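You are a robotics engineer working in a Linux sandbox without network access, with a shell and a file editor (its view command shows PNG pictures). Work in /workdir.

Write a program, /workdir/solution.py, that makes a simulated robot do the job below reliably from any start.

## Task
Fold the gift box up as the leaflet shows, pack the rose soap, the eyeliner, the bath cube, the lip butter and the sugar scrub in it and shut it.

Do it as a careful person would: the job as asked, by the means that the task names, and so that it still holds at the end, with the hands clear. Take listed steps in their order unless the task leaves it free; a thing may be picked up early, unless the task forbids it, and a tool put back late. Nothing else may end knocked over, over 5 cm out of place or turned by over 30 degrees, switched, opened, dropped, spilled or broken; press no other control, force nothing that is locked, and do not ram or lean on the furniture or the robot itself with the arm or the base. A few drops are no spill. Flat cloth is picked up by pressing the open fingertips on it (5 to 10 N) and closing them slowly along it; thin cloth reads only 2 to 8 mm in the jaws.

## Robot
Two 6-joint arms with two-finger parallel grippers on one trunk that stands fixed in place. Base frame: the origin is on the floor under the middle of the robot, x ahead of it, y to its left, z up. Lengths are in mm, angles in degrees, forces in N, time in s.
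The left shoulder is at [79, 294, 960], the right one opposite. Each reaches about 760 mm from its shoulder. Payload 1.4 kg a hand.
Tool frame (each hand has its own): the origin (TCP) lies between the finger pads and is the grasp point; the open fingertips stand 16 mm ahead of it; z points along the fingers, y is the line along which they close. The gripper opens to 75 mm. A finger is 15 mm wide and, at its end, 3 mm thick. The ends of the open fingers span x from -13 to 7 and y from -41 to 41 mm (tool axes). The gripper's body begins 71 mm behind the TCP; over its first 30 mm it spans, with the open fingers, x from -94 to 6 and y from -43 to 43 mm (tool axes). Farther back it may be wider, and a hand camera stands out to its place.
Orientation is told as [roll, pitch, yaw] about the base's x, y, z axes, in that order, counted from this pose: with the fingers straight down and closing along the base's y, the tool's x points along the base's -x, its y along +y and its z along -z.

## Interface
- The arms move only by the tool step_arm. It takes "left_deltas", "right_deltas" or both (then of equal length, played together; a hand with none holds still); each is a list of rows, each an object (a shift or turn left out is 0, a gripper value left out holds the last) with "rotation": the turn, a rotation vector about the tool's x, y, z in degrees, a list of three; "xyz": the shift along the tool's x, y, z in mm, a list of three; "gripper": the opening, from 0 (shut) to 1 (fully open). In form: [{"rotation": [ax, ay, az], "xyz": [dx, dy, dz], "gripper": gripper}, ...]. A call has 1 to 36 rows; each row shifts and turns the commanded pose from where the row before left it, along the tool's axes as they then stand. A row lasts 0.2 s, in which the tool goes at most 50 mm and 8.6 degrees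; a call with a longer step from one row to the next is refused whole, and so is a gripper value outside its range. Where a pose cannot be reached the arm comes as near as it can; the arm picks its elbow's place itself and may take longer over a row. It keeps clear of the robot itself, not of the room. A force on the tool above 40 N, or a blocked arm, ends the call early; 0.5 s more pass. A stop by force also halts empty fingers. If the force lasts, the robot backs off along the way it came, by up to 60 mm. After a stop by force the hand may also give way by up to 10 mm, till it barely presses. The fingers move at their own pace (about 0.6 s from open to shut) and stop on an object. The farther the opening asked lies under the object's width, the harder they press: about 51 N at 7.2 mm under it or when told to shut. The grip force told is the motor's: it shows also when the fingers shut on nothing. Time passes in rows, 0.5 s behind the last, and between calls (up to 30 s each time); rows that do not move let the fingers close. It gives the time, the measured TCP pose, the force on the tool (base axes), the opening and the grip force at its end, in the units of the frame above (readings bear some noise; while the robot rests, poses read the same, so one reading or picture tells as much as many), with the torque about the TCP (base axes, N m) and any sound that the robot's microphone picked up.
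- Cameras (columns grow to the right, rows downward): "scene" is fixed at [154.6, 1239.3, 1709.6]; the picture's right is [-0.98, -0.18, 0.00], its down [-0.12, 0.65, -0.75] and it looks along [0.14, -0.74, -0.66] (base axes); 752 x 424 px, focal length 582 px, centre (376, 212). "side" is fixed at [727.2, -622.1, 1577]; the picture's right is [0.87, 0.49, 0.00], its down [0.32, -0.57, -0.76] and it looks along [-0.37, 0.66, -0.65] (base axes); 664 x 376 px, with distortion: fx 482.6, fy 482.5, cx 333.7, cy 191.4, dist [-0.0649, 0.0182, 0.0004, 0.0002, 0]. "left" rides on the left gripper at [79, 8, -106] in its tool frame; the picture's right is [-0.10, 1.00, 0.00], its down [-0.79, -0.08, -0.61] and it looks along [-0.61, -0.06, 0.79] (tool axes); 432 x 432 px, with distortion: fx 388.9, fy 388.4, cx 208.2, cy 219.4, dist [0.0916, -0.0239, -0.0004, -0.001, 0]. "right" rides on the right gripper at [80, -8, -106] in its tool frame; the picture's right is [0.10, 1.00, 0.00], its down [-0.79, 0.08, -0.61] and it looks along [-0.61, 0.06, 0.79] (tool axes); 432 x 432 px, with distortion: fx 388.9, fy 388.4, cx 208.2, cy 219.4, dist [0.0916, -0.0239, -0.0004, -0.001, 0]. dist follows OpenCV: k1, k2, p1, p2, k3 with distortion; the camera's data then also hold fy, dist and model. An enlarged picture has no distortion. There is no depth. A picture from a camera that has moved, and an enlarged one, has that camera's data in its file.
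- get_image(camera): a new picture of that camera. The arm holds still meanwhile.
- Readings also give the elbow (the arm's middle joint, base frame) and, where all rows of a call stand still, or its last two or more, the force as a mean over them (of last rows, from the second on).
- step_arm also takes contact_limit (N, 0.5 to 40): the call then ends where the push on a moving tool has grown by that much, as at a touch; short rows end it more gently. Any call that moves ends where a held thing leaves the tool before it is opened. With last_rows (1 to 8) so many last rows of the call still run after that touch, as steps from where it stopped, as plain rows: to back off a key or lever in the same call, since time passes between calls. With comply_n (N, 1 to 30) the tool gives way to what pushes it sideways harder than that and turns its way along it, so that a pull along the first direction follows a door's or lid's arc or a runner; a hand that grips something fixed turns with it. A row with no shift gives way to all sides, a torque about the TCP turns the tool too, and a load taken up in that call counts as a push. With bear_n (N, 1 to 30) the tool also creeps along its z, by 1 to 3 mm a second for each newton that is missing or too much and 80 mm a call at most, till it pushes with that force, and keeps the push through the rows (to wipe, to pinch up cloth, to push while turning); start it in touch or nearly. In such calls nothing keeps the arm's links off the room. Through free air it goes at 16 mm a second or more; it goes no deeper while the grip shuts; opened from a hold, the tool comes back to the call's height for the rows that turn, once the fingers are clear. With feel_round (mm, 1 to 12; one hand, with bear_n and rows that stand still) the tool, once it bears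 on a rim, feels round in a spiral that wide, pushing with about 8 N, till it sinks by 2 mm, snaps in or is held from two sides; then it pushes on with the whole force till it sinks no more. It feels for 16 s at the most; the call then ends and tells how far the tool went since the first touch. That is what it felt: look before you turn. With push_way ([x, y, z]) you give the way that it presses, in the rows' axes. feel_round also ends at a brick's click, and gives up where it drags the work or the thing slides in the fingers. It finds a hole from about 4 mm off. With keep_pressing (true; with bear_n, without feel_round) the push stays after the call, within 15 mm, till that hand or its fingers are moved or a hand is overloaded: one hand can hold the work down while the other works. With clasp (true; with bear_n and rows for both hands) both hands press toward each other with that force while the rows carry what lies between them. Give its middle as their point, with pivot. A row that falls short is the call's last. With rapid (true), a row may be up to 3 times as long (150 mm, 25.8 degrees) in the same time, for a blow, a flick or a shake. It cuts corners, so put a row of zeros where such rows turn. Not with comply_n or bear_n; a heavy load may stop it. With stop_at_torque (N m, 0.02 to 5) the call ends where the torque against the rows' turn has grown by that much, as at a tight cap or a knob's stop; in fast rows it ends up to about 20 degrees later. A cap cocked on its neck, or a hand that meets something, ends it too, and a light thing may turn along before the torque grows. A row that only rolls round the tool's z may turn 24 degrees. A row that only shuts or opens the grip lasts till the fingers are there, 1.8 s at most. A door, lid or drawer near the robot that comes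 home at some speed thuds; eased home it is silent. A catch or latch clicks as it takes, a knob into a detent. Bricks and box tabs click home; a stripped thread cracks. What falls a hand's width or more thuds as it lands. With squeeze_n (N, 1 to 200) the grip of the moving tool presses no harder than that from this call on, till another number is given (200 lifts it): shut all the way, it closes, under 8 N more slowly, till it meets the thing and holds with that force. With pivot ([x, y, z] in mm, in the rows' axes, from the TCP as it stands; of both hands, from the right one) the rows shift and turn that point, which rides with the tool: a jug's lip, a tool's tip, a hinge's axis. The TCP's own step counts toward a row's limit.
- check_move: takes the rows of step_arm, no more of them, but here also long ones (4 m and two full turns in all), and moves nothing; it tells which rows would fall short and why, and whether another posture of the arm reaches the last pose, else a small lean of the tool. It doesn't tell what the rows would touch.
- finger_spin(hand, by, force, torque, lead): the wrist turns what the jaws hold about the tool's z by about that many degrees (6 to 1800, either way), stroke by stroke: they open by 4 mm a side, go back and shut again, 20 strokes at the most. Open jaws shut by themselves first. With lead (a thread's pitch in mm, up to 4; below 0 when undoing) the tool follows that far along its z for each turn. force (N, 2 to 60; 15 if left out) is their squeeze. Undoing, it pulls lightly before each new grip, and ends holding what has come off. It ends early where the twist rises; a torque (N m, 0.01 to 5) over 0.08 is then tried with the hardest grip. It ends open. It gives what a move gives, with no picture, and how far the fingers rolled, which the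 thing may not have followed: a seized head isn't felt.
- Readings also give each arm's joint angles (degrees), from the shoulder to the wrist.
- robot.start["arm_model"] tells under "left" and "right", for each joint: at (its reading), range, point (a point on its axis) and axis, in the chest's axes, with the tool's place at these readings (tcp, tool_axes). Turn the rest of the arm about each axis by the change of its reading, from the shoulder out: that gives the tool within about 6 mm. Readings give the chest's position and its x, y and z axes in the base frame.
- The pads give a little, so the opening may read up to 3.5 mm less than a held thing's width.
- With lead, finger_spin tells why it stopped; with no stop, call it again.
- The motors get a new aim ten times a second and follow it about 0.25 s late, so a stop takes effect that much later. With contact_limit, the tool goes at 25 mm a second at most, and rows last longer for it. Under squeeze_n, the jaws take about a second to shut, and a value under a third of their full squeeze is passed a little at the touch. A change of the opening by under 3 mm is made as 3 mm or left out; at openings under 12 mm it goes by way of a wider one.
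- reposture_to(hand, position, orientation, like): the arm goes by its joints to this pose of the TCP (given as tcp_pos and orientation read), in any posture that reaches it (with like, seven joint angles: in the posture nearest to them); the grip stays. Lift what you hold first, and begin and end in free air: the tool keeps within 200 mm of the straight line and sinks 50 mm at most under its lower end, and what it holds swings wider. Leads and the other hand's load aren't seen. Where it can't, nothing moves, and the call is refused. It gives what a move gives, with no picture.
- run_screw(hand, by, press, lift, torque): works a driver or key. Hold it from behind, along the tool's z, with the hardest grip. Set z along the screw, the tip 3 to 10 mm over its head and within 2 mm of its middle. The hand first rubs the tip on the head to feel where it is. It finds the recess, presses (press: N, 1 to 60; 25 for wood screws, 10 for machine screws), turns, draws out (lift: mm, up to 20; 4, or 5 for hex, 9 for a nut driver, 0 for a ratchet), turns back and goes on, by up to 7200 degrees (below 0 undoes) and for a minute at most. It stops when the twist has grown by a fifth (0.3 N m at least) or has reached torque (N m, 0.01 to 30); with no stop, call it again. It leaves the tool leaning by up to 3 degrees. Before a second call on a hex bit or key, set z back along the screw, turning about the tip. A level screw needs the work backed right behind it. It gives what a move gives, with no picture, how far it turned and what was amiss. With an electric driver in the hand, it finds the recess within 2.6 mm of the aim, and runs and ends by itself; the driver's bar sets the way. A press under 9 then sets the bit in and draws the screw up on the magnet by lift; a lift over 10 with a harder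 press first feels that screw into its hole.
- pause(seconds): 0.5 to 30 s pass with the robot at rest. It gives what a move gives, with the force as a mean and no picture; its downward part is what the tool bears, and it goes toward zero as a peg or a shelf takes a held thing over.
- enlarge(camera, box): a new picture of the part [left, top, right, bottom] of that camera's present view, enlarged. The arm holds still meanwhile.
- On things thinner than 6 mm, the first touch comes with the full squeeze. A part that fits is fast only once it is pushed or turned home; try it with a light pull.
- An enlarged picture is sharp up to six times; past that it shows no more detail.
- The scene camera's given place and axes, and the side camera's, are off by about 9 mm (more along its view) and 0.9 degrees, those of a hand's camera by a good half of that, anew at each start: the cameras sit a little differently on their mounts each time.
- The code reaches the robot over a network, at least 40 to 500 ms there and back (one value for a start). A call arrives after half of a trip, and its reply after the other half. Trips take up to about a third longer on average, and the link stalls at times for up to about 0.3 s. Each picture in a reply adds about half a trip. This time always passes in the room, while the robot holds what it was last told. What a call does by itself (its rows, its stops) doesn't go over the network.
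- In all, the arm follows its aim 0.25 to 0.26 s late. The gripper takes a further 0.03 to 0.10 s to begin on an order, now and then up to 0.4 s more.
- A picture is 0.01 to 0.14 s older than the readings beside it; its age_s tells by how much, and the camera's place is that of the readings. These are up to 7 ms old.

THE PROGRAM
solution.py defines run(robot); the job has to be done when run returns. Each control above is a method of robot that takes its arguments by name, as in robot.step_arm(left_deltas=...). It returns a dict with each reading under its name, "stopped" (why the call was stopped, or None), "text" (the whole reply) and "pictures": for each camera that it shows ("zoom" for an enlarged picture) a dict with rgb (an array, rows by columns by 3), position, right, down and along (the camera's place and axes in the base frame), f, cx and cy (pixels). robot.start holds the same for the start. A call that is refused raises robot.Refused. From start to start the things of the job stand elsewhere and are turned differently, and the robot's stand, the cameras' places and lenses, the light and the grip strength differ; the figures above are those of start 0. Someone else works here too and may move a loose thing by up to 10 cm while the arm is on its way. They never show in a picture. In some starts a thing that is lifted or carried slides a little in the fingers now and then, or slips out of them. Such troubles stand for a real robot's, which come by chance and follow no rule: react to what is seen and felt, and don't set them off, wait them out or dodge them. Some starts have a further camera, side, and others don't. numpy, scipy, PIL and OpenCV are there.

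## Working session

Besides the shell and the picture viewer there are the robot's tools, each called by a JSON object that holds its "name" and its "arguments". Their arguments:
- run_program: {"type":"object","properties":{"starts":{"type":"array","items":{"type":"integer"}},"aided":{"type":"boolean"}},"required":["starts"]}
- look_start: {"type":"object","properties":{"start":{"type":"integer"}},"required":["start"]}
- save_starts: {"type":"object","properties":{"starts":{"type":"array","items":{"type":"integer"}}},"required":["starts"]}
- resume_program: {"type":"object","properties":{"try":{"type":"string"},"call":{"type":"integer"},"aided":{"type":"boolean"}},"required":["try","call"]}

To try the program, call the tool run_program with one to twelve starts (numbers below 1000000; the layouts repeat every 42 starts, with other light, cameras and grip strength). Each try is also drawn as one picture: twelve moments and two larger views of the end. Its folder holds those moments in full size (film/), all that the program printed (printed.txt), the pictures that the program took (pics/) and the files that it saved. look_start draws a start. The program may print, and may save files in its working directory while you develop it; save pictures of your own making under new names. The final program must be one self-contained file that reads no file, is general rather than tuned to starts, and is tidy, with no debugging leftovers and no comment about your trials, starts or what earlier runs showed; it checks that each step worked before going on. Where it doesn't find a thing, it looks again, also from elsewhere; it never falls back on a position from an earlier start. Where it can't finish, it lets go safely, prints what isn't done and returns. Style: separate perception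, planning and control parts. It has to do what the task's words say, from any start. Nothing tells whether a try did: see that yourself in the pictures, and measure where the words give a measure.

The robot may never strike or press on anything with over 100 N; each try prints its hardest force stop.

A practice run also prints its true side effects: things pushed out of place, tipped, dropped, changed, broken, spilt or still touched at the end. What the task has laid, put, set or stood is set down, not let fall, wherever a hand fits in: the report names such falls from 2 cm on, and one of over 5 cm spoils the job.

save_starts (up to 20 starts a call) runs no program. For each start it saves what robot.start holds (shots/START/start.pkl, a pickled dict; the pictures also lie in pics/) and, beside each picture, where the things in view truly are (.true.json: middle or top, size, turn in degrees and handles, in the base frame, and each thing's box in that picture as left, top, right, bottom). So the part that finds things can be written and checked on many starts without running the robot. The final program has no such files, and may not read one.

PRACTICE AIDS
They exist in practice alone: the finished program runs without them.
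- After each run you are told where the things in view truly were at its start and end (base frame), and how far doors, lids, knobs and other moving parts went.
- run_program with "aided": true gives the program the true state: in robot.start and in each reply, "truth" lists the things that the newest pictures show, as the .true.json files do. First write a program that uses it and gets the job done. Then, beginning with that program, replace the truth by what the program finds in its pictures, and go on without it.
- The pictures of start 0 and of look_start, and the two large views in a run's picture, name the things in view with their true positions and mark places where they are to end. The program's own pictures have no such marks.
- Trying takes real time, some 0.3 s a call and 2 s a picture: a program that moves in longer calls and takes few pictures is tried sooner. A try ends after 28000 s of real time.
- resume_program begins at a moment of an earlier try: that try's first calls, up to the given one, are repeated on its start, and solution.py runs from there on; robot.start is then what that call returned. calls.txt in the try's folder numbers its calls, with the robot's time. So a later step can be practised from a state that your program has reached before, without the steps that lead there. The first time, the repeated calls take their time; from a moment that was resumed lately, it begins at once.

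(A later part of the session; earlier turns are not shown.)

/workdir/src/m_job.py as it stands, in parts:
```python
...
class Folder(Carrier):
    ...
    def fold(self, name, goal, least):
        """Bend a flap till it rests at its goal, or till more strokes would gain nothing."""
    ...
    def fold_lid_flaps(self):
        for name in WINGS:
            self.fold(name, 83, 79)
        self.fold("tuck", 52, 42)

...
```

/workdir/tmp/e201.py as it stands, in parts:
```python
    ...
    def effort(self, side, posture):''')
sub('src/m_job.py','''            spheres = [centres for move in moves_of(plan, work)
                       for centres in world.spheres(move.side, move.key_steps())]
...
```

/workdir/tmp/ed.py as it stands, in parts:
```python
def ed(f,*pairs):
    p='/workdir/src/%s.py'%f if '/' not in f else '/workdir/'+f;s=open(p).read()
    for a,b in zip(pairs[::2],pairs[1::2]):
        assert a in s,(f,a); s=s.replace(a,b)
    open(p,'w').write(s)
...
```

```bash
cd /workdir && grep -n "solution" tmp/fake.py tmp/all42.sh; cat tmp/all42.sh; cat src/b_robot.py | sed -n 1,190p
```

```text
tmp/fake.py:4:G=runpy.run_path(os.environ.get('SOL','/workdir/solution.py'));G=G['Hands'].__init__.__globals__
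cd /workdir; for s in "$@"; do echo $s; done | OMP_NUM_THREADS=1 xargs -P2 -I{} python3 tmp/fake.py {} q >/dev/null 2>&1


# ======================================================================================
# Models: the robot
# ======================================================================================
# An arm is described in its zero posture, with the upper arm upright and the hand pointing ahead.

SIGN = {"left": 1, "right": -1}
OTHER = {"left": "right", "right": "left"}
JAWS = 75.0
TIP_AHEAD = 16.0
ZERO_JOINTS = np.array([0.0, 0.0, 90.0, 0.0, 90.0, 0.0])
JOINT_LOW = np.array([-148.0, -88.0, 22.0, -88.0, 2.0, -118.0])
JOINT_HIGH = np.array([173.0, 118.0, 175.0, 88.0, 178.0, 118.0])
JOINT_POINTS = np.array([[60, 0, -40.9], [80, 0, 0], [80, 0, 264], [325, 0, 324], [399, 0, 363.5], [434.3, 0, 324]])
JOINT_AXES = {side: np.array([[0, 0, -s], Y, Y, Y, [0, 0, s], [-s, 0, 0]], float) for side, s in SIGN.items()}
CROOK = np.degrees(np.arctan2(60, 245))  # the elbow's angle in a stretched arm
ZERO_HAND = Pose(np.array([565.3 + TIP_AHEAD, 0.0, 280.0]), np.array([[0.0, 0, 1], [0, 1, 0], [-1, 0, 0]]))
SHOULDER = {side: np.array([60.0, 300.0 * s, 960.0]) for side, s in SIGN.items()}
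PLATE = np.array([[-45.0, -450, 850], [165.0, 450, 893]])
LENS = {side: np.array([79.5, 8.0 * s, -122.0]) for side, s in SIGN.items()}
LENS_ALONG = {side: unit([-0.61, -0.06 * s, 0.79]) for side, s in SIGN.items()}
MASSES = ((1, (80, 0, 132), 1.3), (2, (200, 0, 320), 1.0), (3, (380, 0, 350), 0.46), (4, (420, 0, 324), 0.35),
          (5, (495, 0, 322), 1.1))
MOTOR_GIVE = np.degrees(1 / np.array([300.0, 350.0, 300.0, 20.0, 10.0, 13.0]))  # degrees for each N m
GEAR_GIVE = np.array([0.12, 0.04, 0.07, 0.45, 0.57, 0.31])  # the part that the readings don't show
_SPIN = {side: np.array([np.cross(np.eye(3), a) for a in axes]) for side, axes in JOINT_AXES.items()}


def link_frames(side, joints):
    """Rotation and origin of the six links, for one posture or many."""
    joints = np.asarray(joints, float)
    angles = np.radians(joints - ZERO_JOINTS)[..., None, None]
    turns = np.eye(3) + np.sin(angles) * _SPIN[side] + (1 - np.cos(angles)) * (_SPIN[side] @ _SPIN[side])
    rotation, origin = np.eye(3), SHOULDER[side] * [0, 1, 1]
    rotations, origins = [], []
    for i, point in enumerate(JOINT_POINTS):
        turned = rotation @ turns[..., i, :, :]
        rotation, origin = turned, origin + (rotation - turned) @ point
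        rotations.append(rotation)
        origins.append(origin)
    return np.stack(rotations, -3), np.stack(origins, -2)


def hand_pose(side, joints):
    rotations, origins = link_frames(side, joints)
    return Pose(origins[5] + rotations[5] @ ZERO_HAND.point, rotations[5] @ ZERO_HAND.axes)


def joint_lines(side, joints):
    """Axis of each joint and a point on it."""
    rotations, origins = link_frames(side, joints)
    return (np.einsum("nij,nj->ni", rotations, JOINT_AXES[side]),
            origins + np.einsum("nij,nj->ni", rotations, JOINT_POINTS))


def joint_torques(side, joints, force, at):
    axes, points = joint_lines(side, joints)
    return (axes * np.cross(at - points, force)).sum(1) / 1000


def sag(side, joints):
    """How far the joints give under the arm's own weight."""
    rotations, origins = link_frames(side, joints)
    return GEAR_GIVE * sum(joint_torques(side, joints, -9.81 * mass * UP, origins[link] + rotations[link] @ centre)
                           * (np.arange(6) <= link) for link, centre, mass in MASSES)


def solve_joints(side, pose):
    """The joint angles for a pose; beyond the arm's reach they lie outside their range."""
    upper, fore = 264.0, np.hypot(245, 60)
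    wrist = pose.at([-44.0, 0.0, -166.3 - TIP_AHEAD]) - SHOULDER[side]
    yaw = bearing(wrist)
    m = turn(-UP * yaw) @ pose.axes @ ZERO_HAND.axes.T
    pitch = np.degrees(np.arctan2(-m[2, 0], m[0, 0]))
    swing = np.degrees(np.arcsin(np.clip(m[1, 0], -1, 1)))
    roll = np.degrees(np.arctan2(-m[1, 2], m[1, 1]))
    ahead, up = np.hypot(wrist[0], wrist[1]) - 20 - 74 * cosd(pitch), wrist[2] + 74 * sind(pitch)
    span = np.clip(np.hypot(ahead, up), 20, upper + fore - 0.01)
    shoulder = np.degrees(np.arctan2(ahead, up) - np.arccos((upper**2 + span**2 - fore**2) / (2 * upper * span)))
    elbow = 180 + CROOK - np.degrees(np.arccos((upper**2 + fore**2 - span**2) / (2 * upper * fore)))
    elbow -= (np.hypot(ahead, up) - span) / 4
    s = SIGN[side]
    return np.array([-s * yaw, shoulder, elbow, pitch - shoulder - elbow + 90, 90 + s * swing, -s * roll])


def joint_room(joints):
    """How far the tightest joint is from its limit."""
    return np.minimum(joints - JOINT_LOW, JOINT_HIGH - joints).min(-1)


def _spheres():
    """Rows of link, centre, radius, jaw (-1, 1, or 0 for none) and part."""
    rows = [(0, (60, 0, -55), 48), (1, (80, 0, 0), 55), *[(1, (80, 0, z), 40) for z in (70, 130, 190)],
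            (2, (80, 0, 264), 58), (2, (125, 0, 315), 48), *[(2, (x, 0, 324), 36) for x in (185, 230, 275)],
            (3, (325, 0, 324), 48), (3, (360, 0, 360), 38), (3, (399, 0, 392), 45), (4, (408, 0, 324), 40)]
    rows = [(link, centre, radius, 0, 0 if link < 2 else 1) for link, centre, radius in rows]
    body = [((-44, 0, -132), 33), ((85, 0, -128), 25), ((52, 0, -130), 13), ((22, 0, -128), 14)]
    body += [((x, y, -103), 20) for x in (-76, -44, -12) for y in (-26, 0, 26)]
    rows += [(5, ZERO_HAND.at(centre), radius, 0, 2) for centre, radius in body]
    for jaw in (-1, 1):
        for depth, radius, places in ((3, 3, (4, -4)), (14, 4, (3, -6, -14)), (28, 5, (2, -8, -17, -26)),
                                      (44, 7, (0, -12, -24, -37)), (62, 11, (-3, -19, -35, -52)),
                                      (80, 13, (-8, -32, -56, -80)), (100, 13, (-8, -80))):
            rows += [(5, ZERO_HAND.at([x, jaw * (radius - 1), -depth]), radius, jaw, 4 if depth < 70 else 3)
                     for x in places]
    return [np.array(column) for column in zip(*rows)]


SPHERE_LINK, SPHERE_CENTRE, RADII, SPHERE_JAW, SPHERE_PART = _spheres()
UPPER_ARM, HAND, FINGERS = SPHERE_PART == 0, SPHERE_PART >= 2, SPHERE_PART == 4


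def arm_spheres(side, joints, opening):
    """Centres of the spheres that cover an arm, for one posture or many."""
    rotations, origins = link_frames(side, joints)
    centres = SPHERE_CENTRE + (np.asarray(opening, float)[..., None] * SPHERE_JAW / 2)[..., None] * Y
    return origins[..., SPHERE_LINK, :] + (rotations[..., SPHERE_LINK, :, :] @ centres[..., None])[..., 0]


class ArmModel:
    """An arm as it truly is. Its errors: shift (3) and tilt (2) of its foot, and an offset for each joint.

    A nearly stretched arm shows only a share of its foot's error. Postures are given as the motors read them.
    """
    USUAL_SAG = np.array([0.0, 0.35, 0.45, 0.15, 0.0, 0.0])

    def __init__(self, side, errors):
        self.side, self.shift, self.tilt, self.offsets = side, errors[:3].copy(), flat(errors[3:5]), errors[5:11].copy()

    def _joints(self, posture):
        return posture + self.offsets + sag(self.side, posture)

    def _stretch(self, joints, way=1):
        """How far the foot is shifted along the arm, and the most of that which shows."""
        yaw, bend = -SIGN[self.side] * joints[..., 0], (joints[..., 2] - CROOK) / 2
        slope, (x, y, z) = joints[..., 1] + bend, self.shift
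        along = (x * cosd(yaw) + y * sind(yaw)) * sind(slope) + z * cosd(slope)
        return along, 38.7 * sind(np.maximum(bend - 2.15 * way * np.sign(along), 1))

    def _share(self, joints, way=1):
        along, most = self._stretch(joints, way)
        return most / np.maximum(np.abs(along), most)

    def _placed(self, pose, share):
        return pose.turned(share * self.tilt, SHOULDER[self.side]).shifted(share * self.shift)

    def pose(self, posture):
        joints = self._joints(posture)
        return self._placed(hand_pose(self.side, joints), self._share(joints))

    def spheres(self, postures, opening):
        joints = postures + self.offsets + self.USUAL_SAG
        centres = arm_spheres(self.side, joints, opening)
        moves = self.shift + (centres - SHOULDER[self.side]) @ (turn(self.tilt) - np.eye(3)).T
        return centres + self._share(joints)[..., None, None] * moves

    def twists(self, posture):
        """The twist (turn, shift) by which each error moves the hand."""
        joints = self._joints(posture)
        (axes, points), (along, most) = joint_lines(self.side, joints), self._stretch(joints)
        reach = unit(points[3] - points[1])
        shifts = np.eye(3) - np.outer(reach, reach) * np.interp(abs(along) - most, (-5, 5), (0, 1))
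        lines = [(X, SHOULDER[self.side]), (Y, SHOULDER[self.side]), *zip(axes, points + self.shift)]
        twists = [[0, 0, 0, *shift] for shift in shifts] + [np.radians([*axis, *cross(at, axis)]) for axis, at in lines]
        return [*self._share(joints) * np.array(twists[:5]), *twists[5:]]

    def posture(self, pose, exact=False):
        joints = solve_joints(self.side, self._placed(pose, -1))
        if joints[2] > 0 and self._share(joints) < 1:
            joints = solve_joints(self.side, self._placed(pose, -self._share(solve_joints(self.side, pose), -1)))
        return joints - self.offsets - (sag(self.side, joints) if exact else self.USUAL_SAG)

    def give(self, posture, force, contact):
        """How far beyond a posture the motors must aim so that a point of the hand presses with a force."""
        if not np.any(force):
            return np.zeros(6)
        point = hand_pose(self.side, posture).at(contact)
        return (MOTOR_GIVE + GEAR_GIVE) * joint_torques(self.side, posture, force, point)

    def stiffness(self, posture):
        """Force for each mm by which the fingertips are aimed under a level that they rest on."""
        point = hand_pose(self.side, posture).point
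        torques = np.array([joint_torques(self.side, posture, axis, point) for axis in np.eye(3)])
        return np.linalg.inv(1000 * torques * np.radians(MOTOR_GIVE + GEAR_GIVE) @ torques.T)[2, 2]


def beyond_trunk(points):
    """Distance to the plate that carries the arms and to the mast on it."""
    return np.minimum(beyond_box(points, *PLATE), np.hypot(points[..., 0] + 50, points[..., 1]) - 45)
```

```bash
cd /workdir && cat src/k_hands.py; sed -n 1,40p src/a_geometry.py
```

```text
# ======================================================================================
# Control: arms and cameras
# ======================================================================================

class Trouble(Exception):
    """A step could not be done."""


class Hands:
    """Drives the arms to true poses, and takes pictures."""

    def __init__(self, robot, belief):
        self.robot, self.belief, self.reading = robot, belief, dict(robot.start)
        self.aims = self.postures()
        self.trims = {side: np.zeros(6) for side in SIGN}
        self.jaws = {side: self.width(side) for side in SIGN}
        self.progress, self.clicks = 0, 0
        self.samples = {name: self._view(name, picture) for name, picture in robot.start["pictures"].items()}

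    def posture(self, side):
        return np.delete(np.array(self.reading[side + "_joint angles"], float), 2)

    def postures(self):
        return {side: self.posture(side) for side in SIGN}

    def width(self, side):
        return self.reading[side + "_width"]

    def strain(self, side):
        """The torques with which the joints press on something."""
        return (self.aims[side] - self.trims[side] - self.posture(side)) / MOTOR_GIVE

    def pose(self, side):
        return self.belief.model(side).pose(self.posture(side) - GEAR_GIVE * self.strain(side))

    def step(self, side):
        return Step(self.pose(side), self.jaws[side])

    def picture(self, name, box=None):
        reply = self._call("enlarge", camera=name, box=box) if box else self._call("get_image", camera=name)
        return self._view(name, reply["pictures"]["zoom" if box else name])

    def wait(self, seconds):
        for done in range(0, seconds, 30):
            self._call("pause", seconds=min(seconds - done, 30))

    def travel(self, side, path, opening):
        """Go through free air by way of some postures; tells whether the arm got there."""
        self.trims[side] = np.zeros(6)
        last = path[-1] + ((path[-2] if len(path) > 1 else self.aims[side]) - path[-1]) * 0.03
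        if not self._play({side: [(posture, opening) for posture in path[:-1] + [last, path[-1]]]}):
            return False
        self.anchor(side)
        return True

    def anchor(self, side):
        """After a stop the robot may aim elsewhere than it is thought to; a free hand shows where."""
        for _ in range(2):
            goal = self.aims[side]
            shift, angle = hand_pose(side, goal).gap(hand_pose(side, self.posture(side)))
            if shift > 6 or angle > 2:
                self.aims[side] = self.posture(side)
                self._play({side: [(goal, self.jaws[side])]})

    def follow(self, ways, **options):
        """Take one hand or both through steps, each in a row or more; tells whether they went all the way."""
        return self._play({side: [(self._aim(side, step), step.opening) for step in steps]
                           for side, steps in ways.items()}, **options)

    def insist(self, ways, **options):
        """Like follow, but it goes on where the robot stops because the card has slid in the jaws."""
        idle = {side: [(self.aims[side], self.jaws[side])] for side in SIGN if side not in ways}
        trims, done = dict(self.trims), 0
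        for attempt in range(12):
            if not (attempt and idle) or self._play(idle):
                self.trims = dict(trims)
                if self.follow({side: steps[min(done, len(steps) - 1):] for side, steps in ways.items()}, **options):
                    return True
                done += self.progress
            if "left the tool" not in str(self.reading["stopped"]):
                break
        self.progress = done
        return False

    def move(self, side, step, pace=30.0, **options):
        """Go straight to a step, by `pace` mm a row."""
        start = self.step(side)
        shift, angle = start.pose.gap(step.pose)
        return self.follow({side: start.line(step, int(max(shift / pace, angle / 7)) + 1)}, **options)

    def grip(self, side, opening, **options):
        """Work the jaws while the hand keeps its aim."""
        return self._play({side: [(self.aims[side], opening)] * 3}, **options)

    def settle(self, side, step, tolerance=1.0):
        """Work off what the joints' friction leaves between a free hand and its goal."""
        model = self.belief.model(side)
        goal = model.posture(step.pose, exact=True)
        for _ in range(4):
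            shift, angle = model.pose(self.posture(side)).gap(step.pose)
            if shift < tolerance and angle < 0.6 * tolerance:
                break
            trim = self.trims[side] + goal - self.posture(side)
            self.trims[side] = trim / max(np.abs(trim).max() / 3, 1)
            self.follow({side: [step]})

    def touch(self, side, step):
        """Come down till the hand's contact point lightly touches; tells how much higher than the step it does."""
        above = step.shifted(9 * UP)
        self.move(side, above)
        self.settle(side, above)
        depth = 0.5 + 5 / self.belief.model(side).stiffness(self.posture(side))
        way = above.line(step.shifted(-depth * UP), 4)
        for _ in range(4):
            self.follow({side: way})
            height = self.pose(side).at(step.contact)[2] - step.pose.at(step.contact)[2]
            if self.reading[side + "_wrist_force"][2] > 4:
                break
            way = [way[-1].shifted(-2 * UP)]
        return height

    def _aim(self, side, step):
        model = self.belief.model(side)
        posture = model.posture(step.pose, exact=True)
        aim = posture + model.give(posture, step.force, step.contact) + self.trims[side]
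        return np.clip(aim, JOINT_LOW, JOINT_HIGH)

    def _play(self, ways, **options):
        rows, ends = {side: [] for side in ways}, []
        aims, jaws = dict(self.aims), dict(self.jaws)
        for goals in zip(*ways.values()):
            goals = dict(zip(ways, goals))
            for count in itertools.count(1):
                parts = {side: self._rows(side, aims[side], goal[0], count) for side, goal in goals.items()}
                if all(np.linalg.norm(row["xyz"]) < 48 and np.linalg.norm(row["rotation"]) < 8.4
                       for part in parts.values() for row in part):
                    break
            for side, (aim, opening) in goals.items():
                if abs(opening - ways[side][-1][1]) < 3:
                    opening = ways[side][-1][1]
                if abs(opening - jaws[side]) >= 3 or (opening != jaws[side] and opening in (0, JAWS)):
                    parts[side][0]["gripper"], jaws[side] = float(np.clip(opening / JAWS, 0, 1)), opening
                rows[side] += parts[side]
                aims[side] = aim
            ends.append(len(rows[side]))
        for first in range(0, ends[-1], 36):
            deltas = {side + "_deltas": rows[side][first:first + 36] for side in rows}
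            reply = self._call("step_arm", **deltas, **options)
            if reply["stopped"] or "out of reach" in reply["text"]:
                for side in SIGN if reply["stopped"] else ways:
                    self.aims[side], self.trims[side] = self.posture(side), np.zeros(6)
                self.jaws.update({side: self.width(side) for side in ways})
                row = re.search(r"in row (\d+)", str(reply["stopped"]))
                self.progress = np.searchsorted(ends, first + int(row[1]) if row else ends[-1])
                return False
        self.aims, self.jaws = aims, jaws
        return True

    @staticmethod
    def _rows(side, start, goal, count):
        if np.array_equal(start, goal):
            return [{"xyz": [0.0] * 3, "rotation": [0.0] * 3} for _ in range(count)]
        poses = [hand_pose(side, posture).backed(TIP_AHEAD) for posture in np.linspace(start, goal, count + 1)]
        return [{"xyz": ((b.point - a.point) @ a.axes).tolist(), "rotation": turn_vector(a.axes.T @ b.axes).tolist()}
                for a, b in zip(poses, poses[1:])]

    def _call(self, tool, **arguments):
        reply = getattr(self.robot, tool)(**arguments)
        self.reading.update(reply)
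        self.clicks += "".join(re.findall(r"heard:.*", reply["text"])).count("click")
        return reply

    def _view(self, name, picture):
        return View(name, picture, self.postures(), {side: self.width(side) for side in SIGN})
"""Fold the gift box, pack the five gifts and shut it.

The file has five parts: geometry, models (robot and box), perception, planning and control.
Lengths are in mm, angles in degrees, forces in N.
"""
import contextlib
import copy
import itertools
import re
from dataclasses import dataclass, field, replace

import cv2
import numpy as np
from scipy import linalg, ndimage, spatial

# ======================================================================================
# Geometry
# ======================================================================================

X, Y, UP = np.eye(3)
TABLE_Z = 740.0


def unit(v):
    v = np.asarray(v, float)
    return v / np.linalg.norm(v, axis=-1, keepdims=True)


def cross(a, b):
    return np.array([a[1] * b[2] - a[2] * b[1], a[2] * b[0] - a[0] * b[2], a[0] * b[1] - a[1] * b[0]])


def sind(angle):
    return np.sin(np.radians(angle))


def cosd(angle):
    return np.cos(np.radians(angle))
```

```bash
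cd /workdir && pkill xargs; pkill -f fake.py; python3 - <<'E'
import sys; sys.path.insert(0,'tmp')
from ed import ed
ed('src/m_job.py','self.fold("tuck", 52, 42)','self.fold("tuck", 57, 42)')
E
grep -n 'fold("tuck"' src/m_job.py; python3 dev2/mk.py all.py && cp solution.py tmp/dev_sol.py; python3 dev2/mk.py; python3 tmp/wrapl.py; tail -5 solution.py; grep -n "print(\|open(\|truth" solution.py; (SOL=/workdir/tmp/dev_sol.py nohup bash tmp/all42.sh 3 11 21 22 35 29 24 8 >/dev/null 2>&1 &) ; cp -r src tmp/src_run064
```

```text
467:        self.fold("tuck", 57, 42)
                folder.release()
        else:
            print(f"Not done: {', '.join(name for name, _ in tasks[done:])}. Reason: {reason}.")
            return
    print("The box is folded, packed and shut.")
3016:            print(f"Not done: {', '.join(name for name, _ in tasks[done:])}. Reason: {reason}.")
3018:    print("The box is folded, packed and shut.")
```

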